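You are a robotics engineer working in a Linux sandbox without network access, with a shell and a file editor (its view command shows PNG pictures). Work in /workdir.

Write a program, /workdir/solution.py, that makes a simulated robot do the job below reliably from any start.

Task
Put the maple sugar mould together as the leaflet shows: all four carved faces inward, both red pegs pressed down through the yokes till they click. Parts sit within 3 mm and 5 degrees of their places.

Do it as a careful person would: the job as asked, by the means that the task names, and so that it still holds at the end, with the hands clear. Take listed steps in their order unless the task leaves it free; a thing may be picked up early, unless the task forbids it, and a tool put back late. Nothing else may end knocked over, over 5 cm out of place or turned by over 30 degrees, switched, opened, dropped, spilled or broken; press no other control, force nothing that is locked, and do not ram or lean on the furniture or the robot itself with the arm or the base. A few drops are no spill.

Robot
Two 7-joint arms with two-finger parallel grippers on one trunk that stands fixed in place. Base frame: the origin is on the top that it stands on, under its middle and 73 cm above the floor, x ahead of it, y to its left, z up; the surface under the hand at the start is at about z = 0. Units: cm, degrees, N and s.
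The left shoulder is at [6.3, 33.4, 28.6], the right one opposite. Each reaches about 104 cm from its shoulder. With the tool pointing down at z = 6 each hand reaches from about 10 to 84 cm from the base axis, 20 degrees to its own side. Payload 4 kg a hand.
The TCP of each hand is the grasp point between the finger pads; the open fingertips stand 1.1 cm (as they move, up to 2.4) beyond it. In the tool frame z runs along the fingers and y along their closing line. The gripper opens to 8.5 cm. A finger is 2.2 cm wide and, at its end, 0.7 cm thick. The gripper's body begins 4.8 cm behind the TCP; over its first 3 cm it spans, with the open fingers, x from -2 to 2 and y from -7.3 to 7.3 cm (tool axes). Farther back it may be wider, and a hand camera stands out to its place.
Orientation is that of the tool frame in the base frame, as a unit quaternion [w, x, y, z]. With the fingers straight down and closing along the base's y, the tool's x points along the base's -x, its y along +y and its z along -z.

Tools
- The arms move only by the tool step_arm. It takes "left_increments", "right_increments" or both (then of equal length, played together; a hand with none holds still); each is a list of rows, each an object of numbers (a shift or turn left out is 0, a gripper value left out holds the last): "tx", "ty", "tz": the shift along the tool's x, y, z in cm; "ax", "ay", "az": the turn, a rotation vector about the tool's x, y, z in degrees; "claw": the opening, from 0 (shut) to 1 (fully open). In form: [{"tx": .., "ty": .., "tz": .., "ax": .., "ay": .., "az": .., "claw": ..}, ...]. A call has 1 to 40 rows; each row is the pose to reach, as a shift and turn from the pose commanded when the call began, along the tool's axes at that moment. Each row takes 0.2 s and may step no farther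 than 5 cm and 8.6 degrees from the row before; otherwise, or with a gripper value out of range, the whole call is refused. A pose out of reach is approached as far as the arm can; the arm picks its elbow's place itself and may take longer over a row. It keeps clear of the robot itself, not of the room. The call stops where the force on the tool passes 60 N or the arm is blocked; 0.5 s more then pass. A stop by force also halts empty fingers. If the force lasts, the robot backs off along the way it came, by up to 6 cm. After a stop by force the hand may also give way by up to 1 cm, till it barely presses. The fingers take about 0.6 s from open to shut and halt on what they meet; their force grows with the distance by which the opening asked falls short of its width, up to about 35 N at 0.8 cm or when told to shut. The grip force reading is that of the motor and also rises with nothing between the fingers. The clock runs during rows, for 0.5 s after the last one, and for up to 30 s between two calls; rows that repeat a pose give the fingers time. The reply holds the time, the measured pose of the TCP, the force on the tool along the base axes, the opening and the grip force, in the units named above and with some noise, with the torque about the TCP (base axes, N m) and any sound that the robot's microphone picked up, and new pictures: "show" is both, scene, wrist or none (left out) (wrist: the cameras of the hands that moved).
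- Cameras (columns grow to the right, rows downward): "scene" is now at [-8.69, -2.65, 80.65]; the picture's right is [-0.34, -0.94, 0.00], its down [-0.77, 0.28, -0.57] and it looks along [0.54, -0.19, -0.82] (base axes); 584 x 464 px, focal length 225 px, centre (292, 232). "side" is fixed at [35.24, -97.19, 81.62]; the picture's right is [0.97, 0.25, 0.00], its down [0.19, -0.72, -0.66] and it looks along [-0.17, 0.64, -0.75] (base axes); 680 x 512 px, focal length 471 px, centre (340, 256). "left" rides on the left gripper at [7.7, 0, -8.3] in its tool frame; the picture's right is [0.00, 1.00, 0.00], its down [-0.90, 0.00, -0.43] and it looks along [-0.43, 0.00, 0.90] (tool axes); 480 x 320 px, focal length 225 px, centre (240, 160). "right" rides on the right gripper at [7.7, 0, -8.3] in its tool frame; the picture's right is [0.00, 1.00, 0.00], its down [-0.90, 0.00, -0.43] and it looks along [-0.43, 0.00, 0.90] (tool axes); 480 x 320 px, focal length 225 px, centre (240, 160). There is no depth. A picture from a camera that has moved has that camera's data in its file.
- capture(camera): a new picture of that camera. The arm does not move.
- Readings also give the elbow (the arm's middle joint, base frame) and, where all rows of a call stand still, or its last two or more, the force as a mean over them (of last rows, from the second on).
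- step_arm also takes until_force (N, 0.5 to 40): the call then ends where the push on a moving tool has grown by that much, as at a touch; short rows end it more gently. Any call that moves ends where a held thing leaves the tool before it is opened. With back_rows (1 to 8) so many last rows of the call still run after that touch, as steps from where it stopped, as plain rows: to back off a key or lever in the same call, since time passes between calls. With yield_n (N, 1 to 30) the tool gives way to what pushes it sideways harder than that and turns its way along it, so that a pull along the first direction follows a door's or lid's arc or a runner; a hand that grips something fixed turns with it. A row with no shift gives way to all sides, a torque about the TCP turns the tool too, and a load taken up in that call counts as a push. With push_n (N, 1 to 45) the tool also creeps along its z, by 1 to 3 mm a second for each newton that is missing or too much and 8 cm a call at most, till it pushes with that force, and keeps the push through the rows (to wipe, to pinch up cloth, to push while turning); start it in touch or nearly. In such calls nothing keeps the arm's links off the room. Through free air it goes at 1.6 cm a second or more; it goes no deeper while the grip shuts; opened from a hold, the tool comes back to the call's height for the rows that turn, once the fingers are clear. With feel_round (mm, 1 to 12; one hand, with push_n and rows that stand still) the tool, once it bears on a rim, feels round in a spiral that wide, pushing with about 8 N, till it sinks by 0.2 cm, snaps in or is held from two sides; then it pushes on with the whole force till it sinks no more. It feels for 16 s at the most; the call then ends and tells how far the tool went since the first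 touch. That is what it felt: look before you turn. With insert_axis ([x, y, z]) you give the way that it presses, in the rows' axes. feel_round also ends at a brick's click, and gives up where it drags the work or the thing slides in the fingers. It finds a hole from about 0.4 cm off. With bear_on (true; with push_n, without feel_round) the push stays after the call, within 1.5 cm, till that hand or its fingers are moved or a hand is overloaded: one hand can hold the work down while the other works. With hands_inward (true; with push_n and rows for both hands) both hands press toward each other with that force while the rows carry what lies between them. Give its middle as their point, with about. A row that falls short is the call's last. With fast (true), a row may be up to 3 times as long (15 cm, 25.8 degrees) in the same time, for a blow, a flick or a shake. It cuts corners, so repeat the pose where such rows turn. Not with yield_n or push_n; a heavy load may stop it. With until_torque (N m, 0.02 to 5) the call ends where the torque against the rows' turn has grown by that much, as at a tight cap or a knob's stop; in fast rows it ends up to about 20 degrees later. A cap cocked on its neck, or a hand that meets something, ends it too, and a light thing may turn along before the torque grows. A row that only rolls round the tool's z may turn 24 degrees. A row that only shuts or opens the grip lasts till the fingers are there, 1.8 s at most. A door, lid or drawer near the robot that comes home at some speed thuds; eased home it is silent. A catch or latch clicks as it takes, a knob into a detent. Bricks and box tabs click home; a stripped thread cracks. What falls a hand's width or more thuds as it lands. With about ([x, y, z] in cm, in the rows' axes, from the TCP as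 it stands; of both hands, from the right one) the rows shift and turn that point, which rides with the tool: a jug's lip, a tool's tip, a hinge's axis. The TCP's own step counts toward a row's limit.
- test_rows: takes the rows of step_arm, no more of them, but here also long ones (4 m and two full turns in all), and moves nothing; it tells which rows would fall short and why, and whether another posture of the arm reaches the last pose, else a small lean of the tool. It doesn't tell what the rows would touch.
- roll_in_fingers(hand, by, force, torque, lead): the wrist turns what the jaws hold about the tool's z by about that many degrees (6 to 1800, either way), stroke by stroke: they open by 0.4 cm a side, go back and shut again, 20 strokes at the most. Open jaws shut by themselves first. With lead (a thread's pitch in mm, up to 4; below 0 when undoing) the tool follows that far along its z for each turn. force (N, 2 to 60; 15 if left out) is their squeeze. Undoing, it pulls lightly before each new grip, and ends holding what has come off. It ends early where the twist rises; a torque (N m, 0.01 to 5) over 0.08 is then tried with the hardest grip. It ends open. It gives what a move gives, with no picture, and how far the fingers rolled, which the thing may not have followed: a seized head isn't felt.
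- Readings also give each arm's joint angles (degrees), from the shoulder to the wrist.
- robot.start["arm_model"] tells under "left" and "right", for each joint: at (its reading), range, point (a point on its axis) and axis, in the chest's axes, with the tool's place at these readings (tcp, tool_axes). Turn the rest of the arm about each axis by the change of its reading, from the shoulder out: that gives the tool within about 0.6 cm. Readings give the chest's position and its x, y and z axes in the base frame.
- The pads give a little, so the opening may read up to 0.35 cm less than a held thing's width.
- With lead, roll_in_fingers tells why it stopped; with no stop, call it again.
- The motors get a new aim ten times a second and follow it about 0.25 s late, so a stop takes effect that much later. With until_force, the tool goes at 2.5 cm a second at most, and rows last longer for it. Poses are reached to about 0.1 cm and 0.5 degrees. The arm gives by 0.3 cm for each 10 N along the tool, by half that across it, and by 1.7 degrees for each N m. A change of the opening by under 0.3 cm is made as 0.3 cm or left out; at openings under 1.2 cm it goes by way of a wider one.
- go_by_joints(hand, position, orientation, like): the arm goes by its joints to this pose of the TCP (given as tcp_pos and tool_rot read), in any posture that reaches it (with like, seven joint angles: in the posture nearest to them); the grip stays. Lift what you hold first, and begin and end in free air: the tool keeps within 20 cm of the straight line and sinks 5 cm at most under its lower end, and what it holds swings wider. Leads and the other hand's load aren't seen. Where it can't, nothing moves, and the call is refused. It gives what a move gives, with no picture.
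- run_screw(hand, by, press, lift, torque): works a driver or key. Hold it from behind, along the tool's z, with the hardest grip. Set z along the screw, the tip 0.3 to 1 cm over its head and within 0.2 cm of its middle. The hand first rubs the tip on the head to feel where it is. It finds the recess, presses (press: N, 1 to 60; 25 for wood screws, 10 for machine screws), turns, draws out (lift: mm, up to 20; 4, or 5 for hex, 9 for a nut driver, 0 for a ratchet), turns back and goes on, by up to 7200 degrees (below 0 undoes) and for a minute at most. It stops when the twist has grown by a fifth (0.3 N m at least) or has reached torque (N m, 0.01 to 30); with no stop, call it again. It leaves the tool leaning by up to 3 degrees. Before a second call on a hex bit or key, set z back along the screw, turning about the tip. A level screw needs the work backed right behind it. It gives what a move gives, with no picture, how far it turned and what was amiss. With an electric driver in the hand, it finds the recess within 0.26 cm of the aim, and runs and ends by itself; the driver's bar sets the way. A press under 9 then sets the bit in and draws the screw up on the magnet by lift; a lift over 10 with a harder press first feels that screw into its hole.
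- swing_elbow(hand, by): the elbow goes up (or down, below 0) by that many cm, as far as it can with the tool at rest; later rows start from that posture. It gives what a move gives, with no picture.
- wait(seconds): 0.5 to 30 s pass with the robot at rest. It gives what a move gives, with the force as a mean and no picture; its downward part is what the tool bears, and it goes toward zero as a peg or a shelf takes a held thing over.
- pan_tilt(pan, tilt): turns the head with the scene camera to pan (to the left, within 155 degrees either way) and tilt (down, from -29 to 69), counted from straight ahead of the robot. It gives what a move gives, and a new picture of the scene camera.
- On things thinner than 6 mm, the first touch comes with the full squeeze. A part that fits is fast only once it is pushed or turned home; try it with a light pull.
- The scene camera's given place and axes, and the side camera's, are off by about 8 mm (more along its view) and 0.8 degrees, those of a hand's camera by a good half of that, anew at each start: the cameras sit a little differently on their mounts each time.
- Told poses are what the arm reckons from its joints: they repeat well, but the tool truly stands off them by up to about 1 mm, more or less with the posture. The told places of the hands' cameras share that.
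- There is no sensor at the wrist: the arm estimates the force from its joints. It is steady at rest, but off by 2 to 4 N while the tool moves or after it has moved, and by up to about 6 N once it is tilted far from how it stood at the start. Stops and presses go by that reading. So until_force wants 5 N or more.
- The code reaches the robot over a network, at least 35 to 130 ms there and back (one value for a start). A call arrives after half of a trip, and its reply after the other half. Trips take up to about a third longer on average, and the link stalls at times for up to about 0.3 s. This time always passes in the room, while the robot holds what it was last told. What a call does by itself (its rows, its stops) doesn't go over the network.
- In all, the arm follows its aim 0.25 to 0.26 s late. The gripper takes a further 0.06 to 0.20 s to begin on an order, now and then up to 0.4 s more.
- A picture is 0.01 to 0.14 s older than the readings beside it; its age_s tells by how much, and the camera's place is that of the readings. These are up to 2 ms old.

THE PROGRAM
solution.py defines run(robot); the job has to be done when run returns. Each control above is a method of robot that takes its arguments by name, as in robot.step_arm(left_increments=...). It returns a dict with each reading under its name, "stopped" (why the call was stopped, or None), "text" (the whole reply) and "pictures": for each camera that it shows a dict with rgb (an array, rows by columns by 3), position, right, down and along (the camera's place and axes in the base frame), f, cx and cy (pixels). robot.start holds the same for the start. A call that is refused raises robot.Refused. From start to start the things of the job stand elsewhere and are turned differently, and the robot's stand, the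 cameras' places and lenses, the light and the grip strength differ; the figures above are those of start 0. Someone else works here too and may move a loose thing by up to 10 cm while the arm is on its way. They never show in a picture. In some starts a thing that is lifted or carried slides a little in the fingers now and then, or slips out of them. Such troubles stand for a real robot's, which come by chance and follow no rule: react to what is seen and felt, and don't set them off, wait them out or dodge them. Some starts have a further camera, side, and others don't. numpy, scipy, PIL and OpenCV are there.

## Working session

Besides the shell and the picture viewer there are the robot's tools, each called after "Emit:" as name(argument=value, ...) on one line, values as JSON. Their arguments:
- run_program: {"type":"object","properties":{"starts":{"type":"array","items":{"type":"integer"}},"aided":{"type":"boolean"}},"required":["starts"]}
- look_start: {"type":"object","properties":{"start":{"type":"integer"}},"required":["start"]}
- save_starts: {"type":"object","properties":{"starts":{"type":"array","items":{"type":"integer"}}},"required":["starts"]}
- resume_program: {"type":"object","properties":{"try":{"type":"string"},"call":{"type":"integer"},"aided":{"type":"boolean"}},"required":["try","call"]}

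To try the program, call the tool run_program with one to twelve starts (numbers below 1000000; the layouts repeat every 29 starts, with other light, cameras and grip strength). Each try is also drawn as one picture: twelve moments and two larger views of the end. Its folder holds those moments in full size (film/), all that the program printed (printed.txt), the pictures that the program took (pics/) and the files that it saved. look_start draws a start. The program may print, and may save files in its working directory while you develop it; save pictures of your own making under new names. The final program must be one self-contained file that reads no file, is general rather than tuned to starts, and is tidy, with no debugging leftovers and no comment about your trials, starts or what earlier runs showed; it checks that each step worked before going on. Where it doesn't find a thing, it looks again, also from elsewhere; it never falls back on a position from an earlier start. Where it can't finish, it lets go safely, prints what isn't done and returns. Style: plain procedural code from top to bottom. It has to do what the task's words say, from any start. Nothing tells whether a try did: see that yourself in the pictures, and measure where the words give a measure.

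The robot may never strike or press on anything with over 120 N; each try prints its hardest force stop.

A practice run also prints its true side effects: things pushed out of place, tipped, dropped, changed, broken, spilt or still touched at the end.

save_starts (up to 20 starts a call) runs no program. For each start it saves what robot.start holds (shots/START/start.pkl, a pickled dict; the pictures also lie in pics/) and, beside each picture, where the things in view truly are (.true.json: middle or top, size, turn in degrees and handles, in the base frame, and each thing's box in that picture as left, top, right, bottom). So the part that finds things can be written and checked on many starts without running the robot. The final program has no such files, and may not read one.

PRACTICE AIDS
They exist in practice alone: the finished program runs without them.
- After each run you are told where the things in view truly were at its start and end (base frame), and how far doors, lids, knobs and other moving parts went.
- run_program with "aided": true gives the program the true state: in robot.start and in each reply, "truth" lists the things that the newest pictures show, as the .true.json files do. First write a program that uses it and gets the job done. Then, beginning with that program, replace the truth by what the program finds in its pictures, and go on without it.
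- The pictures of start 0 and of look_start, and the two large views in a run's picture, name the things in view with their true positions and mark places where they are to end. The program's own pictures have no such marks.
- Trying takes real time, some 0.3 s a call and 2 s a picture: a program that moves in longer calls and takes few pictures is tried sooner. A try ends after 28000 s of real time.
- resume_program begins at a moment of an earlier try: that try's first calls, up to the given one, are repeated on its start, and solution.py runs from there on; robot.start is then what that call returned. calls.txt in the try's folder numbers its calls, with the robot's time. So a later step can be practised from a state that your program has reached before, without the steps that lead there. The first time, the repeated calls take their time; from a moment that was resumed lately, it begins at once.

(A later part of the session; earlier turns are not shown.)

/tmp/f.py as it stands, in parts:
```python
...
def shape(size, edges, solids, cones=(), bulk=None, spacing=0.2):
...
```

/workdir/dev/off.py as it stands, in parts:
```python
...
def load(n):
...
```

Emit:
run_program(starts=[236,237,238,239,240,241,242,243,244,245,246,247])

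```text
start 236: the program ran to its end; ended at 989 s after 372 calls; force stops 0; side effects: none; picture: runs/027_start236/film.png
truly, at the start (base frame, cm): mould base middle [33.4, 11.8, 1.1], turned -86.0 degrees; mould side middle [26.4, 34.6, 3.3], turned -72.0 degrees; mould end middle [12.7, -16.4, 3.9], turned -111.0 degrees; notched yoke middle [21.5, 6.7, 1.5], turned 149.0 degrees; mould side middle [36.6, 41.6, 3.3], turned -99.0 degrees; mould end middle [26.7, -20.6, 3.9], turned -89.0 degrees; notched yoke middle [19.5, -27.9, 1.5], turned 43.0 degrees; locking peg middle [42.0, -22.7, 5.3], turned 60.0 degrees; locking peg middle [39.5, -27.0, 5.3], turned 60.0 degrees; water pitcher middle [51.2, 2.9, 9.5], turned 120.0 degrees; plastic tumbler middle [51.0, -24.0, 5.3], turned 90.0 degrees; plastic tumbler middle [54.0, -33.0, 5.3], turned 90.0 degrees; plastic tumbler middle [54.0, -15.0, 5.3], turned 90.0 degrees; leaflet middle [53.6, 40.5, 13.3], turned -86.0 degrees; peg block middle [40.8, -24.8, 1.6], turned -120.0 degrees
truly, at the end (base frame, cm): mould base middle [33.3, 11.8, 1.1], turned -86.0 degrees; mould side middle [29.9, 11.6, 4.7], turned 94.0 degrees; mould end middle [32.9, 16.8, 6.1], turned 4.0 degrees; notched yoke middle [32.7, 19.4, 7.5], turned -86.0 degrees; mould side middle [36.6, 12.1, 4.7], turned -86.0 degrees; mould end middle [33.6, 6.9, 6.1], turned -176.0 degrees; notched yoke middle [33.8, 4.4, 7.5], turned -86.0 degrees; locking peg middle [32.6, 19.3, 6.1], turned 95.0 degrees; locking peg middle [33.8, 4.4, 6.1], turned 94.0 degrees; leaflet middle [53.6, 40.5, 13.3], turned -86.0 degrees; plastic tumbler middle [54.0, -33.0, 5.3], turned 90.0 degrees; peg block middle [40.8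, -24.8, 1.6], turned -120.0 degrees
The mould is together.

start 237: the program ran to its end; ended at 1159 s after 444 calls; force stops 0; side effects: none; picture: runs/027_start237/film.png
truly, at the start (base frame, cm): mould base middle [20.2, 8.0, 1.1], turned -89.0 degrees; mould side middle [23.1, 36.4, 3.3], turned -102.0 degrees; mould end middle [25.9, -17.9, 3.9], turned -119.0 degrees; notched yoke middle [18.6, -35.1, 1.5], turned 128.0 degrees; mould side middle [28.7, 33.9, 3.3], turned -89.0 degrees; mould end middle [30.1, -26.1, 3.9], turned -93.0 degrees; notched yoke middle [10.3, -22.4, 1.5], turned -45.0 degrees; locking peg middle [33.2, -38.6, 5.3], turned 92.0 degrees; locking peg middle [33.4, -43.6, 5.3], turned 92.0 degrees; water pitcher middle [46.2, -2.1, 9.5], turned 120.0 degrees; plastic tumbler middle [46.0, -29.0, 5.3], turned 90.0 degrees; plastic tumbler middle [49.0, -20.0, 5.3], turned 90.0 degrees; plastic tumbler middle [49.0, -38.0, 5.3], turned 90.0 degrees; peg block middle [33.3, -41.1, 1.6], turned -88.0 degrees; leaflet middle [44.4, 33.9, 13.3], turned -99.0 degrees
truly, at the end (base frame, cm): mould base middle [20.3, 8.2, 1.1], turned -89.0 degrees; mould side middle [16.9, 8.2, 4.7], turned 91.0 degrees; mould end middle [20.1, 13.2, 6.1], turned 1.0 degrees; notched yoke middle [20.1, 15.7, 7.5], turned -89.0 degrees; mould side middle [23.7, 8.3, 4.7], turned -89.0 degrees; mould end middle [20.3, 3.2, 6.1], turned -179.0 degrees; notched yoke middle [20.4, 0.8, 7.5], turned 91.0 degrees; locking peg middle [20.1, 15.6, 6.1], turned -89.0 degrees; locking peg middle [20.4, 0.7, 6.1], turned -88.0 degrees; leaflet middle [44.4, 33.9, 13.3], turned -99.0 degrees; peg block middle [33.3, -41.1,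 1.6], turned -88.0 degrees; plastic tumbler middle [49.0, -38.0, 5.3], turned 90.0 degrees; plastic tumbler middle [46.0, -29.0, 5.3], turned 90.0 degrees; cubby 12 door middle [42.9, 92.1, 37.8], turned to 0.0 degrees (shut 0.0, open 95.0)
truly, parts that move: cubby 11 door turns from 0 (shut) to 95 (open) degrees: 0 at the start, 0 to 0 on the way, 0 at the end; cubby 12 door turns from 0 (shut) to 95 (open) degrees: 0 at the start, 0 to 0 on the way, 0 at the end
The mould is together.

start 238: the program ran to its end; ended at 1070 s after 422 calls; force stops 0; side effects: none; picture: runs/027_start238/film.png
truly, at the start (base frame, cm): mould base middle [21.6, 23.4, 1.1], turned -90.0 degrees; mould side middle [10.1, 52.7, 3.3], turned -110.0 degrees; mould end middle [17.0, -2.2, 3.9], turned -73.0 degrees; notched yoke middle [30.7, 3.3, 1.5], turned -96.0 degrees; mould side middle [34.0, 48.8, 3.3], turned -90.0 degrees; mould end middle [9.2, -12.8, 3.9], turned -117.0 degrees; notched yoke middle [27.5, -28.6, 1.5], turned 110.0 degrees; locking peg middle [32.8, -16.3, 5.3], turned 89.0 degrees; locking peg middle [32.7, -21.3, 5.3], turned 89.0 degrees; plastic tumbler middle [46.0, -9.0, 5.3], turned 90.0 degrees; plastic tumbler middle [49.0, -18.0, 5.3], turned 90.0 degrees; plastic tumbler middle [49.0, 0.0, 5.3], turned 90.0 degrees; leaflet middle [49.6, 52.1, 13.3], turned -88.0 degrees; water pitcher middle [46.2, 17.9, 9.5], turned 120.0 degrees; peg block middle [32.8, -18.8, 1.6], turned -91.0 degrees
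truly, at the end (base frame, cm): mould base middle [21.7, 23.6, 1.1], turned -90.0 degrees; mould side middle [18.4, 23.6, 4.7], turned 90.0 degrees; mould end middle [21.8, 28.6, 6.1], turned 0.0 degrees; notched yoke middle [21.8, 31.1, 7.5], turned -90.0 degrees; mould side middle [25.2, 23.6, 4.7], turned -90.0 degrees; mould end middle [21.7, 18.6, 6.1], turned 180.0 degrees; notched yoke middle [21.7, 16.1, 7.5], turned -90.0 degrees; locking peg middle [21.7, 31.0, 6.1], turned 89.0 degrees; locking peg middle [21.7, 16.0, 6.1], turned -91.0 degrees; leaflet middle [49.6, 52.1, 13.3], turned -88.0 degrees; water pitcher middle [46.2, 17.9, 9.5], turned 120.0 degrees
The mould is together.

start 239: the program ran to its end; ended at 2777 s after 936 calls; force stops 0; side effects: none; picture: runs/027_start239/film.png
truly, at the start (base frame, cm): mould base middle [18.1, 10.1, 1.1], turned -165.0 degrees; mould side middle [21.3, 46.7, 3.3], turned -114.0 degrees; mould end middle [21.7, -13.8, 3.9], turned -83.0 degrees; notched yoke middle [9.3, -9.8, 1.5], turned -97.0 degrees; mould side middle [30.2, 36.5, 3.3], turned -91.0 degrees; mould end middle [20.6, -21.7, 3.9], turned -63.0 degrees; notched yoke middle [35.8, -35.2, 1.5], turned 47.0 degrees; locking peg middle [33.9, -22.0, 5.3], turned 56.0 degrees; locking peg middle [31.1, -26.1, 5.3], turned 56.0 degrees; water pitcher middle [46.2, 7.9, 9.5], turned 120.0 degrees; plastic tumbler middle [46.0, -19.0, 5.3], turned 90.0 degrees; plastic tumbler middle [49.0, -28.0, 5.3], turned 90.0 degrees; plastic tumbler middle [49.0, -10.0, 5.3], turned 90.0 degrees; peg block middle [32.5, -24.1, 1.6], turned -124.0 degrees; leaflet middle [45.3, 43.7, 13.3], turned -86.0 degrees
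truly, at the end (base frame, cm): mould base middle [19.3, 12.1, 1.1], turned -165.0 degrees; mould side middle [20.2, 8.8, 4.7], turned -165.0 degrees; mould end middle [24.1, 13.4, 6.1], turned -75.0 degrees; notched yoke middle [26.5, 14.0, 7.5], turned 15.0 degrees; mould side middle [18.4, 15.3, 4.7], turned 15.0 degrees; mould end middle [14.5, 10.8, 6.1], turned 105.0 degrees; notched yoke middle [12.1, 10.1, 7.5], turned -165.0 degrees; locking peg middle [12.1, 10.1, 6.1], turned -165.0 degrees; locking peg middle [26.5, 14.0, 6.1], turned -164.0 degrees; leaflet middle [45.3, 43.7, 13.3], turned -86.0 degrees; plastic tumbler middle [49.0, -28.0, 5.3], turned 90.0 degrees; peg block middle [32.4, -24.1, 1.6], turned -124.0 degrees
The mould is together.

start 240: the program ran to its end; ended at 1816 s after 623 calls; force stops 0; side effects: none; picture: runs/027_start240/film.png
truly, at the start (base frame, cm): mould base middle [15.7, 10.6, 1.1], turned -87.0 degrees; mould side middle [21.9, 34.3, 3.3], turned -75.0 degrees; mould end middle [23.3, -20.6, 3.9], turned -113.0 degrees; notched yoke middle [18.6, -12.7, 1.5], turned -106.0 degrees; mould side middle [36.5, 30.4, 3.3], turned -59.0 degrees; mould end middle [27.9, -27.7, 3.9], turned -90.0 degrees; notched yoke middle [36.5, -20.8, 1.5], turned -144.0 degrees; locking peg middle [36.7, -30.9, 5.3], turned 74.0 degrees; locking peg middle [35.3, -35.7, 5.3], turned 74.0 degrees; water pitcher middle [51.2, -2.1, 9.5], turned 120.0 degrees; plastic tumbler middle [51.0, -29.0, 5.3], turned 90.0 degrees; plastic tumbler middle [54.0, -20.0, 5.3], turned 90.0 degrees; plastic tumbler middle [54.0, -38.0, 5.3], turned 90.0 degrees; leaflet middle [55.5, 34.8, 13.3], turned -86.0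 degrees; peg block middle [36.0, -33.3, 1.6], turned -106.0 degrees
truly, at the end (base frame, cm): mould base middle [15.8, 10.7, 1.1], turned -88.0 degrees; mould side middle [12.3, 10.6, 4.7], turned 92.0 degrees; mould end middle [15.5, 15.7, 6.1], turned 2.0 degrees; notched yoke middle [16.1, 3.3, 7.5], turned -88.0 degrees; mould side middle [19.1, 10.9, 4.7], turned -88.0 degrees; mould end middle [15.9, 5.7, 6.1], turned -178.0 degrees; notched yoke middle [15.4, 18.2, 7.5], turned -88.0 degrees; locking peg middle [15.4, 18.2, 6.1], turned -87.0 degrees; locking peg middle [16.1, 3.3, 6.1], turned -87.0 degrees; peg block middle [36.0, -33.3, 1.6], turned -105.0 degrees; leaflet middle [55.5, 34.8, 13.3], turned -86.0 degrees; plastic tumbler middle [54.0, -38.0, 5.3], turned 90.0 degrees; plastic tumbler middle [51.0, -29.0, 5.3], turned 90.0 degrees
truly, parts that move: cubby 11 door turns from 0 (shut) to 95 (open) degrees: 0 at the start, 0 to 0 on the way, 0 at the end
The mould is together.

start 241: the program ran to its end; ended at 909 s after 382 calls; force stops 0; side effects: none; picture: runs/027_start241/film.png
truly, at the start (base frame, cm): mould base middle [16.3, -14.9, 1.1], turned 14.0 degrees; mould side middle [21.2, 12.1, 3.3], turned -68.0 degrees; mould end middle [19.2, -37.1, 3.9], turned -115.0 degrees; notched yoke middle [4.4, -51.5, 1.5], turned -158.0 degrees; mould side middle [29.7, 17.2, 3.3], turned -100.0 degrees; mould end middle [32.3, -40.2, 3.9], turned -89.0 degrees; notched yoke middle [19.0, -61.8, 1.5], turned -164.0 degrees; locking peg middle [35.9, -48.2, 5.3], turned 63.0 degrees; locking peg middle [33.6, -52.7, 5.3], turned 63.0 degrees; plastic tumbler middle [49.0, -58.0, 5.3], turned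 90.0 degrees; plastic tumbler middle [46.0, -49.0, 5.3], turned 90.0 degrees; water pitcher middle [46.2, -22.1, 9.5], turned 120.0 degrees; peg block middle [34.8, -50.5, 1.6], turned -117.0 degrees; plastic tumbler middle [49.0, -40.0, 5.3], turned 90.0 degrees; leaflet middle [49.6, 16.5, 13.3], turned -85.0 degrees
truly, at the end (base frame, cm): mould base middle [16.3, -14.8, 1.1], turned 13.0 degrees; mould side middle [15.5, -11.5, 4.7], turned 14.0 degrees; mould end middle [21.2, -13.7, 6.1], turned -76.0 degrees; notched yoke middle [8.9, -16.6, 7.5], turned 14.0 degrees; mould side middle [17.1, -18.2, 4.7], turned -166.0 degrees; mould end middle [11.4, -16.1, 6.1], turned 104.0 degrees; notched yoke middle [23.5, -13.1, 7.5], turned 14.0 degrees; locking peg middle [23.5, -13.1, 6.1], turned 12.0 degrees; locking peg middle [8.9, -16.6, 6.1], turned -137.0 degrees; cubby 12 door middle [42.9, 72.1, 37.8], turned to 0.0 degrees (shut 0.0, open 95.0); cubby 11 door middle [12.9, 72.1, 37.8], turned to 0.0 degrees (shut 0.0, open 95.0); peg block middle [34.8, -50.5, 1.6], turned -117.0 degrees; plastic tumbler middle [46.0, -49.0, 5.3], turned 90.0 degrees; plastic tumbler middle [49.0, -58.0, 5.3], turned 90.0 degrees; plastic tumbler middle [49.0, -40.0, 5.3], turned 90.0 degrees; water pitcher middle [46.2, -22.1, 9.5], turned 120.0 degrees
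truly, parts that move: cubby 12 door turns from 0 (shut) to 95 (open) degrees: 0 at the start, 0 to 0 on the way, 0 at the end; cubby 11 door turns from 0 (shut) to 95 (open) degrees: 0 at the start, 0 to 0 on the way, 0 at the end
The mould is together.

start 242: the program ran to its end; ended at 3202 s after 1082 calls; force stops 0; side effects: none; picture: runs/027_start242/film.png
truly, at the start (base frame, cm): mould base middle [22.5, 17.7, 1.1], turned -166.0 degrees; mould side middle [23.6, 40.9, 3.3], turned -90.0 degrees; mould end middle [12.2, -17.6, 3.9], turned -122.0 degrees; notched yoke middle [19.4, -6.0, 1.5], turned 89.0 degrees; mould side middle [33.3, 40.8, 3.3], turned -122.0 degrees; mould end middle [16.3, -25.3, 3.9], turned -65.0 degrees; notched yoke middle [21.1, -44.9, 1.5], turned -128.0 degrees; locking peg middle [33.9, -23.4, 5.3], turned 90.0 degrees; locking peg middle [33.9, -28.4, 5.3], turned 90.0 degrees; water pitcher middle [51.2, 2.9, 9.5], turned 120.0 degrees; plastic tumbler middle [51.0, -24.0, 5.3], turned 90.0 degrees; plastic tumbler middle [54.0, -33.0, 5.3], turned 90.0 degrees; plastic tumbler middle [54.0, -15.0, 5.3], turned 90.0 degrees; peg block middle [33.9, -25.9, 1.6], turned -90.0 degrees; leaflet middle [54.7, 39.5, 13.3], turned -97.0 degrees
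truly, at the end (base frame, cm): mould base middle [22.6, 17.7, 1.1], turned -166.0 degrees; mould side middle [21.8, 20.9, 4.7], turned 14.0 degrees; mould end middle [27.5, 18.8, 6.1], turned -76.0 degrees; notched yoke middle [29.9, 19.4, 7.5], turned -167.0 degrees; mould side middle [23.4, 14.3, 4.7], turned -167.0 degrees; mould end middle [17.8, 16.4, 6.1], turned 104.0 degrees; notched yoke middle [15.4, 15.8, 7.5], turned -166.0 degrees; locking peg middle [15.4, 15.8, 6.1], turned -77.0 degrees; locking peg middle [29.8, 19.4, 6.1], turned 180.0 degrees; leaflet middle [54.7, 39.5, 13.3], turned -97.0 degrees; peg block middle [33.9, -25.9, 1.6], turned -90.0 degrees; plastic tumbler middle [54.0, -33.0, 5.3], turned 90.0 degrees; plastic tumbler middle [51.0, -24.0, 5.3], turned 90.0 degrees
truly, parts that move: cubby 11 door turns from 0 (shut) to 95 (open) degrees: 0 at the start, 0 to 0 on the way, 0 at the end
The mould is together.

start 243: the program ran to its end; ended at 916 s after 383 calls; force stops 0; side effects: none; picture: runs/027_start243/film.png
truly, at the start (base frame, cm): mould base middle [15.0, 4.2, 1.1], turned -86.0 degrees; mould side middle [28.0, 20.4, 3.3], turned -89.0 degrees; mould end middle [31.9, -25.4, 3.9], turned -118.0 degrees; notched yoke middle [41.5, -59.8, 1.5], turned -72.0 degrees; mould side middle [39.4, 4.7, 3.3], turned -68.0 degrees; mould end middle [27.2, -44.5, 3.9], turned -87.0 degrees; notched yoke middle [24.4, -14.1, 1.5], turned 5.0 degrees; locking peg middle [36.3, -38.2, 5.3], turned 109.0 degrees; locking peg middle [37.9, -42.9, 5.3], turned 109.0 degrees; plastic tumbler middle [51.0, -44.0, 5.3], turned 90.0 degrees; plastic tumbler middle [54.0, -35.0, 5.3], turned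 90.0 degrees; leaflet middle [56.2, 16.8, 13.3], turned -89.0 degrees; plastic tumbler middle [54.0, -53.0, 5.3], turned 90.0 degrees; water pitcher middle [51.2, -17.1, 9.5], turned 120.0 degrees; peg block middle [37.1, -40.5, 1.6], turned -71.0 degrees
truly, at the end (base frame, cm): mould base middle [14.9, 4.6, 1.1], turned -86.0 degrees; mould side middle [18.3, 4.9, 4.7], turned -86.0 degrees; mould end middle [15.3, -0.3, 6.1], turned -176.0 degrees; notched yoke middle [14.4, 12.1, 7.5], turned 94.0 degrees; mould side middle [11.6, 4.4, 4.7], turned 94.0 degrees; mould end middle [14.6, 9.6, 6.1], turned 4.0 degrees; notched yoke middle [15.5, -2.8, 7.5], turned 94.0 degrees; locking peg middle [15.5, -2.8, 6.1], turned 94.0 degrees; locking peg middle [14.4, 12.1, 6.1], turned 95.0 degrees; cubby 11 door middle [17.9, 77.1, 37.8], turned to 0.0 degrees (shut 0.0, open 95.0); cubby 12 door middle [47.9, 77.1, 37.8], turned to 0.0 degrees (shut 0.0, open 95.0); peg block middle [37.2, -40.5, 1.6], turned -71.0 degrees; plastic tumbler middle [51.0, -44.0, 5.3], turned 90.0 degrees; plastic tumbler middle [54.0, -53.0, 5.3], turned 90.0 degrees; plastic tumbler middle [54.0, -35.0, 5.3], turned 90.0 degrees; cubby 7 door middle [17.9, 77.1, 67.8], turned to 0.0 degrees (shut 0.0, open 95.0)
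truly, parts that move: cubby 12 door turns from 0 (shut) to 95 (open) degrees: 0 at the start, 0 to 0 on the way, 0 at the end; cubby 11 door turns from 0 (shut) to 95 (open) degrees: 0 at the start, 0 to 0 on the way, 0 at the end; cubby 7 door turns from 0 (shut) to 95 (open) degrees: 0 at the start, 0 to 0 on the way, 0 at the end
The mould is together.

start 244: the program ran to its end; ended at 905 s after 401 calls; force stops 0; side effects: none; picture: runs/027_start244/film.png
truly, at the start (base frame, cm): mould base middle [14.8, -9.7, 1.1], turned 82.0 degrees; mould side middle [16.5, 15.1, 3.3], turned -64.0 degrees; mould end middle [16.1, -31.8, 3.9], turned -119.0 degrees; notched yoke middle [30.4, -32.7, 1.5], turned -89.0 degrees; mould side middle [25.6, 16.2, 3.3], turned -98.0 degrees; mould end middle [13.4, -47.7, 3.9], turned -121.0 degrees; notched yoke middle [38.0, -42.2, 1.5], turned 3.0 degrees; locking peg middle [30.4, -50.6, 5.3], turned 86.0 degrees; locking peg middle [30.0, -55.6, 5.3], turned 86.0 degrees; water pitcher middle [51.2, -17.1, 9.5], turned 120.0 degrees; plastic tumbler middle [54.0, -53.0, 5.3], turned 90.0 degrees; plastic tumbler middle [51.0, -44.0, 5.3], turned 90.0 degrees; leaflet middle [49.2, 22.0, 13.3], turned -91.0 degrees; peg block middle [30.2, -53.1, 1.6], turned -94.0 degrees; plastic tumbler middle [54.0, -35.0, 5.3], turned 90.0 degrees
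truly, at the end (base frame, cm): mould base middle [14.8, -9.6, 1.1], turned 81.0 degrees; mould side middle [11.4, -9.1, 4.7], turned 81.0 degrees; mould end middle [14.0, -14.6, 6.1], turned 171.0 degrees; notched yoke middle [13.7, -17.0, 7.5], turned -99.0 degrees; mould side middle [18.2, -10.1, 4.7], turned -99.0 degrees; mould end middle [15.5, -4.7, 6.1], turned -9.0 degrees; notched yoke middle [15.9, -2.2, 7.5], turned -99.0 degrees; locking peg middle [15.9, -2.2, 6.1], turned 72.0 degrees; locking peg middle [13.7, -16.9, 6.1], turned -99.0 degrees; cubby 11 door middle [17.9, 77.1, 37.8], turned to 0.0 degrees (shut 0.0, open 95.0); cubby 12 door middle [47.9, 77.1, 37.8], turned to 0.0 degrees (shut 0.0, open 95.0); peg block middle [30.2, -53.1, 1.6], turned -94.0 degrees; plastic tumbler middle [51.0, -44.0, 5.3], turned 90.0 degrees; plastic tumbler middle [54.0, -53.0, 5.3], turned 90.0 degrees; plastic tumbler middle [54.0, -35.0, 5.3], turned 90.0 degrees; leaflet middle [49.2, 22.0, 13.3], turned -91.0 degrees
truly, parts that move: cubby 12 door turns from 0 (shut) to 95 (open) degrees: 0 at the start, 0 to 0 on the way, 0 at the end; cubby 11 door turns from 0 (shut) to 95 (open) degrees: 0 at the start, 0 to 0 on the way, 0 at the end
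The mould is together.

start 245: the program ran to its end; ended at 905 s after 369 calls; force stops 0; side effects: none; picture: runs/027_start245/film.png
truly, at the start (base frame, cm): mould base middle [26.7, 11.3, 1.1], turned -13.0 degrees; mould side middle [27.8, 34.8, 3.3], turned -98.0 degrees; mould end middle [24.9, -6.2, 3.9], turned -78.0 degrees; notched yoke middle [35.7, -38.6, 1.5], turned 13.0 degrees; mould side middle [38.0, 39.9, 3.3], turned -79.0 degrees; mould end middle [24.4, -22.6, 3.9], turned -82.0 degrees; notched yoke middle [3.7, -25.8, 1.5], turned 91.0 degrees; locking peg middle [30.7, -19.6, 5.3], turned 78.0 degrees; locking peg middle [29.6, -24.4, 5.3], turned 78.0 degrees; leaflet middle [56.7, 39.0, 13.3], turned -92.0 degrees; water pitcher middle [51.2, 2.9, 9.5], turned 120.0 degrees; plastic tumbler middle [51.0, -24.0, 5.3], turned 90.0 degrees; plastic tumbler middle [54.0, -15.0, 5.3], turned 90.0 degrees; plastic tumbler middle [54.0, -33.0, 5.3], turned 90.0 degrees; peg block middle [30.1, -22.0, 1.6], turned -102.0 degrees
truly, at the end (base frame, cm): mould base middle [26.9, 11.2, 1.1], turned -13.0 degrees; mould side middle [27.7, 14.5, 4.7], turned -13.0 degrees; mould end middle [31.8, 10.0, 6.1], turned -103.0 degrees; notched yoke middle [34.3, 9.5, 7.5], turned -13.0 degrees; mould side middle [26.2, 7.8, 4.7], turned 167.0 degrees; mould end middle [22.1, 12.2, 6.1], turned 77.0 degrees; notched yoke middle [19.6, 12.8, 7.5], turned 167.0 degrees; locking peg middle [19.6, 12.7, 6.1], turned 167.0 degrees; locking peg middle [34.2, 9.5, 6.1], turned 167.0 degrees; leaflet middle [56.7, 39.0, 13.3], turned -92.0 degrees; plastic tumbler middle [54.0, -33.0, 5.3], turned 90.0 degrees; peg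 block middle [30.1, -22.0, 1.6], turned -102.0 degrees; plastic tumbler middle [51.0, -24.0, 5.3], turned 90.0 degrees
The mould is together.

start 246: the program ran to its end; ended at 931 s after 367 calls; force stops 0; side effects: none; picture: runs/027_start246/film.png
truly, at the start (base frame, cm): mould base middle [20.8, 4.3, 1.1], turned -170.0 degrees; mould side middle [19.3, 30.2, 3.3], turned -101.0 degrees; mould end middle [30.7, -30.6, 3.9], turned -80.0 degrees; notched yoke middle [22.2, -40.0, 1.5], turned -176.0 degrees; mould side middle [31.1, 23.0, 3.3], turned -59.0 degrees; mould end middle [19.9, -27.3, 3.9], turned -121.0 degrees; notched yoke middle [26.2, -18.2, 1.5], turned 0.0 degrees; locking peg middle [33.2, -43.7, 5.3], turned 117.0 degrees; locking peg middle [35.5, -48.2, 5.3], turned 117.0 degrees; water pitcher middle [51.2, -7.1, 9.5], turned 120.0 degrees; plastic tumbler middle [51.0, -34.0, 5.3], turned 90.0 degrees; plastic tumbler middle [54.0, -43.0, 5.3], turned 90.0 degrees; plastic tumbler middle [54.0, -25.0, 5.3], turned 90.0 degrees; peg block middle [34.4, -46.0, 1.6], turned -63.0 degrees; leaflet middle [53.8, 29.9, 13.3], turned -100.0 degrees
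truly, at the end (base frame, cm): mould base middle [20.8, 4.2, 1.1], turned -170.0 degrees; mould side middle [20.2, 7.6, 4.7], turned 10.0 degrees; mould end middle [25.7, 5.1, 6.1], turned -80.0 degrees; notched yoke middle [28.2, 5.5, 7.5], turned -170.0 degrees; mould side middle [21.4, 0.9, 4.7], turned -170.0 degrees; mould end middle [15.8, 3.4, 6.1], turned 100.0 degrees; notched yoke middle [13.4, 3.0, 7.5], turned 10.0 degrees; locking peg middle [13.4, 3.0, 6.1], turned 10.0 degrees; locking peg middle [28.1, 5.5, 6.1], turned 10.0 degrees; peg block middle [34.4, -46.0, 1.6], turned -63.0 degrees; cubby 11 door middle [17.9, 87.1, 37.8], turned to 0.0 degrees (shut 0.0, open 95.0); plastic tumbler middle [54.0, -43.0, 5.3], turned 90.0 degrees; plastic tumbler middle [51.0, -34.0, 5.3], turned 90.0 degrees; leaflet middle [53.8, 29.9, 13.3], turned -100.0 degrees; cubby 12 door middle [47.9, 87.1, 37.8], turned to 0.0 degrees (shut 0.0, open 95.0)
truly, parts that move: cubby 12 door turns from 0 (shut) to 95 (open) degrees: 0 at the start, 0 to 0 on the way, 0 at the end; cubby 11 door turns from 0 (shut) to 95 (open) degrees: 0 at the start, 0 to 0 on the way, 0 at the end
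The mould is together.

start 247: the program ran to its end; ended at 1168 s after 436 calls; force stops 0; side effects: none; picture: runs/027_start247/film.png
truly, at the start (base frame, cm): mould base middle [22.3, 2.6, 1.1], turned -162.0 degrees; mould side middle [21.9, 26.7, 3.3], turned -109.0 degrees; mould end middle [30.3, -21.4, 3.9], turned -50.0 degrees; notched yoke middle [19.7, -10.2, 1.5], turned -74.0 degrees; mould side middle [35.5, 27.6, 3.3], turned -99.0 degrees; mould end middle [17.1, -39.3, 3.9], turned -70.0 degrees; notched yoke middle [7.0, -19.4, 1.5], turned -12.0 degrees; locking peg middle [36.4, -29.4, 5.3], turned 126.0 degrees; locking peg middle [39.4, -33.5, 5.3], turned 126.0 degrees; plastic tumbler middle [51.0, -34.0, 5.3], turned 90.0 degrees; plastic tumbler middle [54.0, -43.0, 5.3], turned 90.0 degrees; water pitcher middle [51.2, -7.1, 9.5], turned 120.0 degrees; plastic tumbler middle [54.0, -25.0, 5.3], turned 90.0 degrees; peg block middle [37.9, -31.4, 1.6], turned -54.0 degrees; leaflet middle [54.1, 27.4, 13.3], turned -84.0 degrees
truly, at the end (base frame, cm): mould base middle [22.4, 2.7, 1.1], turned -162.0 degrees; mould side middle [21.4, 5.9, 4.7], turned 18.0 degrees; mould end middle [27.2, 4.1, 6.1], turned -72.0 degrees; notched yoke middle [29.6, 4.9, 7.5], turned 18.0 degrees; mould side middle [23.5, -0.6, 4.7], turned -162.0 degrees; mould end middle [17.7, 1.1, 6.1], turned 108.0 degrees; notched yoke middle [15.3, 0.4, 7.5], turned 18.0 degrees; locking peg middle [15.3, 0.4, 6.1], turned 18.0 degrees; locking peg middle [29.6, 4.9, 6.1], turned 19.0 degrees; peg block middle [37.8, -31.5, 1.6], turned -54.0 degrees; cubby 11 door middle [17.9, 87.1, 37.8], turned to 0.0 degrees (shut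 0.0, open 95.0); plastic tumbler middle [54.0, -43.0, 5.3], turned 90.0 degrees; plastic tumbler middle [51.0, -34.0, 5.3], turned 90.0 degrees; cubby 12 door middle [47.9, 87.1, 37.8], turned to 0.0 degrees (shut 0.0, open 95.0); leaflet middle [54.1, 27.4, 13.3], turned -84.0 degrees
truly, parts that move: cubby 12 door turns from 0 (shut) to 95 (open) degrees: 0 at the start, 0 to 0 on the way, 0 at the end; cubby 11 door turns from 0 (shut) to 95 (open) degrees: 0 at the start, 0 to 0 on the way, 0 at the end
The mould is together.
```

```bash
cd /workdir; ls runs/027_start239; head -5 runs/027_start239/calls.txt | cut -c1-200; for d in runs/027*; do echo "$d calls=$(wc -l < $d/calls.txt) left=$(grep -c -i 'left the\|slip' $d/calls.txt) thud=$(grep -c -i thud $d/calls.txt) snap=$(grep -c -i snap $d/calls.txt) | $(cat $d/printed.txt | tr '\n' ' ')"; done; awk '{print $3,$4}' runs/027_start239/calls.txt | sort | uniq -c | sort -rn | head -5
```

```text
calls.txt
film
film.png
pics
printed.txt
solution.py
1 1.2 s step_arm
2 2.4 s step_arm
3 16.9 s go_by_joints
4 19.8 s go_by_joints
5 19.9 s capture
runs/027_start236 calls=372 left=0 thud=0 snap=0 | The mould is together. 
runs/027_start237 calls=444 left=0 thud=0 snap=0 | The mould is together. 
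runs/027_start238 calls=422 left=0 thud=0 snap=0 | The mould is together. 
runs/027_start239 calls=936 left=0 thud=0 snap=0 | The mould is together. 
runs/027_start240 calls=622 left=0 thud=0 snap=0 | The mould is together. 
runs/027_start241 calls=382 left=0 thud=0 snap=0 | The mould is together. 
runs/027_start242 calls=1082 left=0 thud=0 snap=0 | The mould is together. 
runs/027_start243 calls=383 left=0 thud=0 snap=0 | The mould is together. 
runs/027_start244 calls=401 left=0 thud=0 snap=0 | The mould is together. 
runs/027_start245 calls=369 left=0 thud=0 snap=0 | The mould is together. 
runs/027_start246 calls=367 left=0 thud=0 snap=0 | The mould is together. 
runs/027_start247 calls=436 left=0 thud=0 snap=0 | The mould is together. 
    353 s go_by_joints
    339 s capture
    244 s step_arm
```

View /workdir/runs/027_start239/film.png

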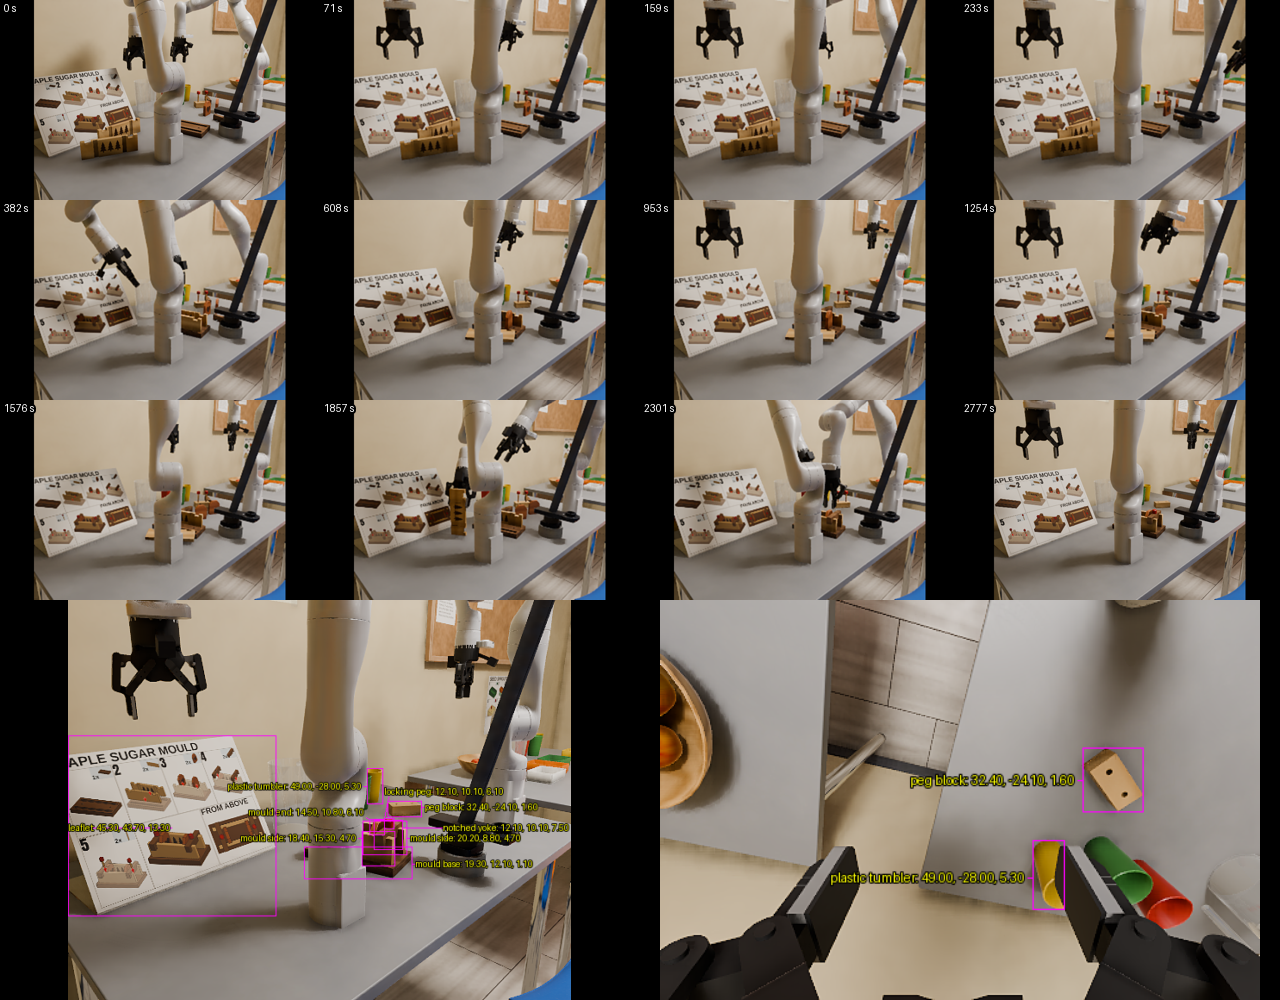

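View /workdir/runs/027_start242/film.png

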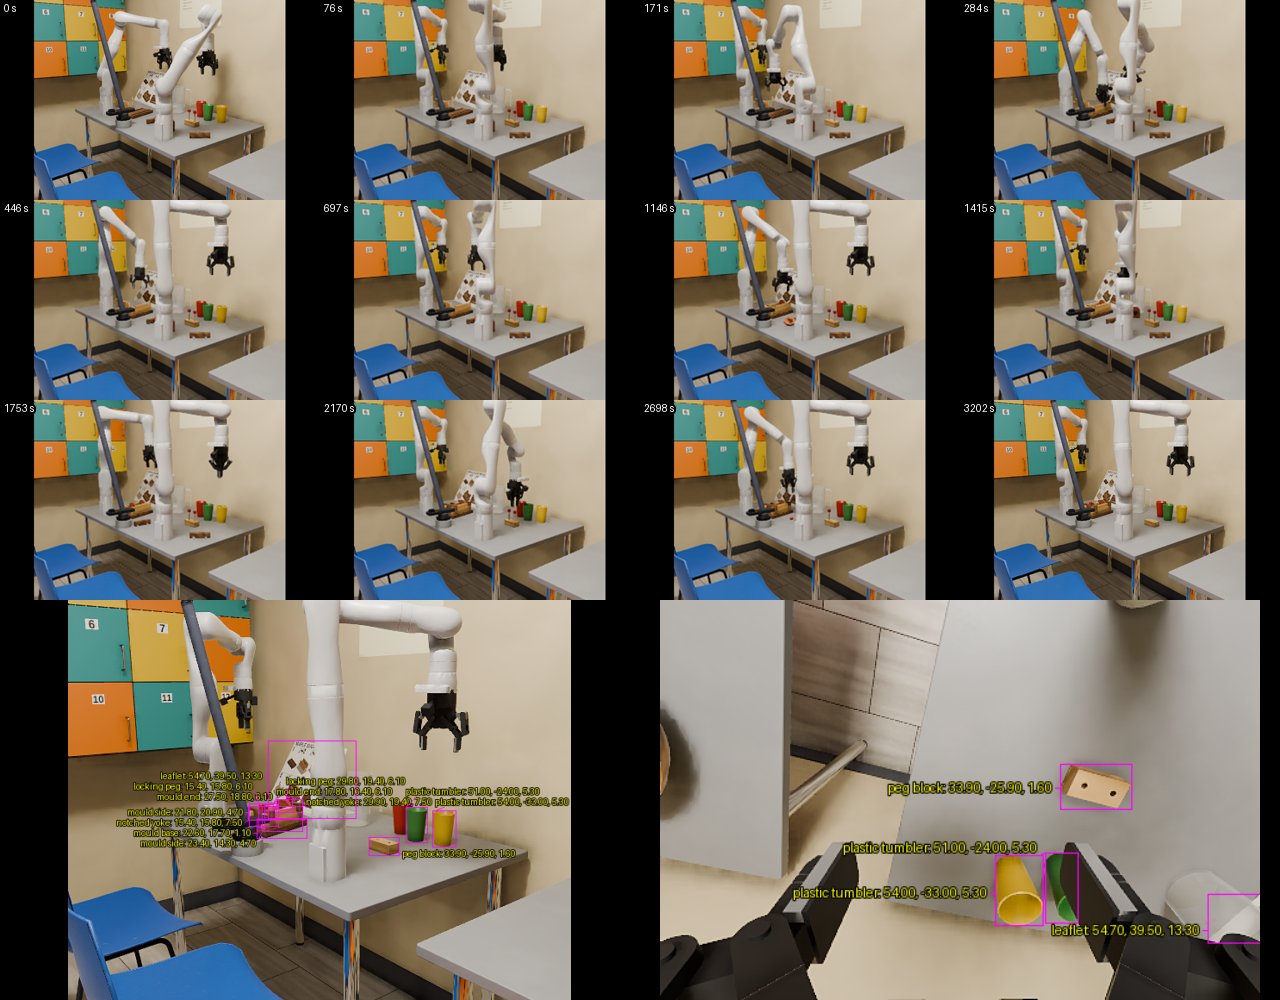

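```bash
cd /workdir; ls runs/027_start239/pics | wc -l; ls runs/027_start239/pics | sed -n '100,112p'; awk '$2>370 && $2<640' runs/027_start239/calls.txt | awk '{printf "%s:%s:%s ", $1,int($2),substr($4,1,3)}'; ls runs/027_start239/film
```

```text
686
155_right.png
156_left.json
156_left.png
160_right.json
160_right.png
161_left.json
161_left.png
165_left.json
165_left.png
166_right.json
166_right.png
174_left.json
174_left.png
134:370:ste 135:372:ste 136:372:cap 137:372:cap 138:382:ste 139:385:go_ 140:388:go_ 141:391:go_ 142:394:go_ 143:397:go_ 144:397:cap 145:401:ste 146:401:cap 147:403:ste 148:403:cap 149:405:ste 150:407:ste 151:408:ste 152:410:go_ 153:412:go_ 154:415:ste 155:418:go_ 156:420:go_ 157:424:go_ 158:426:go_ 159:429:go_ 160:429:cap 161:429:cap 162:432:ste 163:433:cap 164:433:cap 165:435:ste 166:435:cap 167:435:cap 168:437:ste 169:439:ste 170:445:ste 171:445:cap 172:445:cap 173:446:ste 174:448:ste 175:449:ste 176:449:cap 177:450:cap 178:455:ste 179:458:go_ 180:461:go_ 181:464:go_ 182:471:go_ 183:471:cap 184:476:ste 185:476:cap 186:478:ste 187:478:cap 188:479:ste 189:481:ste 190:483:ste 191:484:go_ 192:493:go_ 193:498:go_ 194:499:cap 195:499:cap 196:502:ste 197:502:cap 198:503:cap 199:505:ste 200:505:cap 201:505:cap 202:508:ste 203:510:ste 204:516:ste 205:516:cap 206:516:cap 207:517:ste 208:519:ste 209:520:ste 210:521:cap 211:521:cap 212:534:ste 213:539:go_ 214:544:go_ 215:544:cap 216:548:ste 217:548:cap 218:550:ste 219:550:cap 220:552:ste 221:554:ste 222:556:ste 223:557:go_ 224:564:go_ 225:565:go_ 226:569:go_ 227:569:cap 228:569:cap 229:576:ste 230:576:cap 231:576:cap 232:582:ste 233:582:cap 234:582:cap 235:589:ste 236:590:ste 237:590:cap 238:591:cap 239:593:cap 240:608:go_ 241:608:cap 242:610:go_ 243:610:cap 244:613:go_ 245:613:cap 246:619:go_ 247:619:cap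 248:624:go_ 249:624:cap 250:634:go_ 251:634:cap 252:639:go_ 253:639:cap 00_0s.png
01_71s.png
02_159s.png
03_233s.png
04_382s.png
05_608s.png
06_953s.png
07_1254s.png
08_1576s.png
09_1857s.png
10_2301s.png
11_2777s.png
```

```bash
cd /workdir; ls runs/027_start239/pics/*.png | xargs -n1 basename | awk -F_ '$1>190 && $1<250' | tr '\n' ' '; python3 - <<'E'
import cv2,glob,numpy as np,os
fs=sorted(glob.glob('/workdir/runs/027_start239/pics/*.png'))
caps=[(int(l.split()[0]),float(l.split()[1])) for l in open('/workdir/runs/027_start239/calls.txt') if 'capture' in l]
print(len(fs),len(caps))
fs=[f for f in fs if not os.path.basename(f).startswith('000')]
m=dict(zip([c for c,_ in caps],fs))
ims=[]
for c in (210,211,227,228,230,231,233,234,237,238,239,241):
    im=cv2.resize(cv2.imread(m[c]),None,fx=.8,fy=.8); cv2.putText(im,f'{c} {os.path.basename(m[c])}',(4,14),0,.45,(0,255,255),1); ims.append(im)
cv2.imwrite('/tmp/a.png',np.vstack([np.hstack(ims[i:i+4]) for i in (0,4,8)]))
E
```

```text
192_left.png 193_right.png 195_left.png 196_right.png 198_left.png 199_right.png 203_left.png 204_right.png 209_left.png 210_right.png 216_left.png 219_left.png 221_left.png 228_left.png 229_right.png 232_left.png 233_right.png 235_left.png 236_right.png 240_left.png 241_right.png 245_left.png 246_right.png 343 339
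```

View /tmp/a.png

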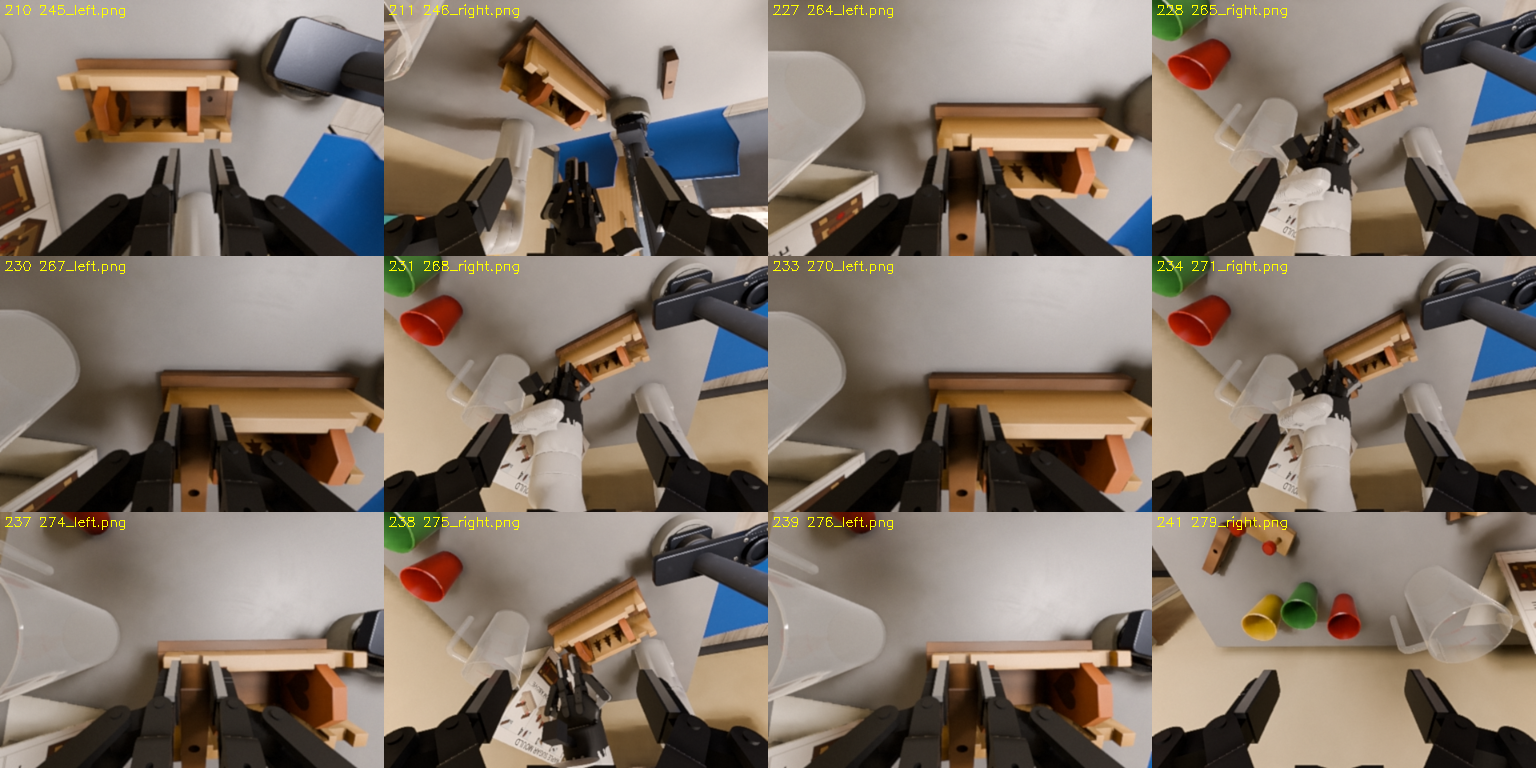

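```bash
cd /workdir; python3 - <<'E'
import cv2,glob,numpy as np,os,json
P='/workdir/runs/027_start239/'
ims=[]
for n,box in (('265_right',(130,40,370,200)),('271_right',(130,40,370,200)),('275_right',(130,40,370,200)),('270_left',(160,120,480,320)),('274_left',(160,120,480,320))):
    im=cv2.imread(P+f'pics/{n}.png')[box[1]:box[3],box[0]:box[2]]; im=cv2.resize(im,(510,340),interpolation=cv2.INTER_CUBIC); cv2.putText(im,n,(4,14),0,.5,(0,255,255),1); ims.append(im)
f=cv2.imread(P+'film/05_608s.png'); print(f.shape); h,w=f.shape[:2]
ims.append(cv2.resize(f[int(h*.45):int(h*.85),int(w*.35):int(w*.85)],(510,340),interpolation=cv2.INTER_CUBIC))
cv2.imwrite('/tmp/a.png',np.vstack([np.hstack(ims[:3]),np.hstack(ims[3:])]))
for n in ('264_left','267_left','270_left','274_left','276_left'): print(n,json.load(open(P+f'pics/{n}.json')))
E
```

```text
(400, 640, 3)
264_left {'position': [28.65, -0.63, 24.05], 'right': [-0.9705, -0.241, 0.0], 'down': [-0.2175, 0.8756, 0.4314], 'along': [-0.1039, 0.4186, -0.9022], 'f': 224.7, 'cx': 240.0, 'cy': 160.0, 'age_s': 0.035}
267_left {'position': [28.67, -0.73, 20.3], 'right': [-0.9685, -0.2488, 0.0079], 'down': [-0.2218, 0.8767, 0.4268], 'along': [-0.1132, 0.4117, -0.9043], 'f': 224.7, 'cx': 240.0, 'cy': 160.0, 'age_s': 0.036}
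270_left {'position': [28.59, -0.81, 19.51], 'right': [-0.9706, -0.2406, 0.0005], 'down': [-0.2169, 0.876, 0.4308], 'along': [-0.104, 0.418, -0.9025], 'f': 224.7, 'cx': 240.0, 'cy': 160.0, 'age_s': 0.05}
274_left {'position': [26.83, 5.69, 31.72], 'right': [-0.9717, -0.2357, -0.016], 'down': [-0.2359, 0.9717, 0.0124], 'along': [0.0126, 0.0158, -0.9998], 'f': 224.7, 'cx': 240.0, 'cy': 160.0, 'age_s': 0.038}
276_left {'position': [27.0, 5.67, 31.68], 'right': [-0.9719, -0.2352, -0.0023], 'down': [-0.2353, 0.9718, 0.0167], 'along': [-0.0017, 0.0167, -0.9999], 'f': 224.7, 'cx': 240.0, 'cy': 160.0, 'age_s': 0.023}
```

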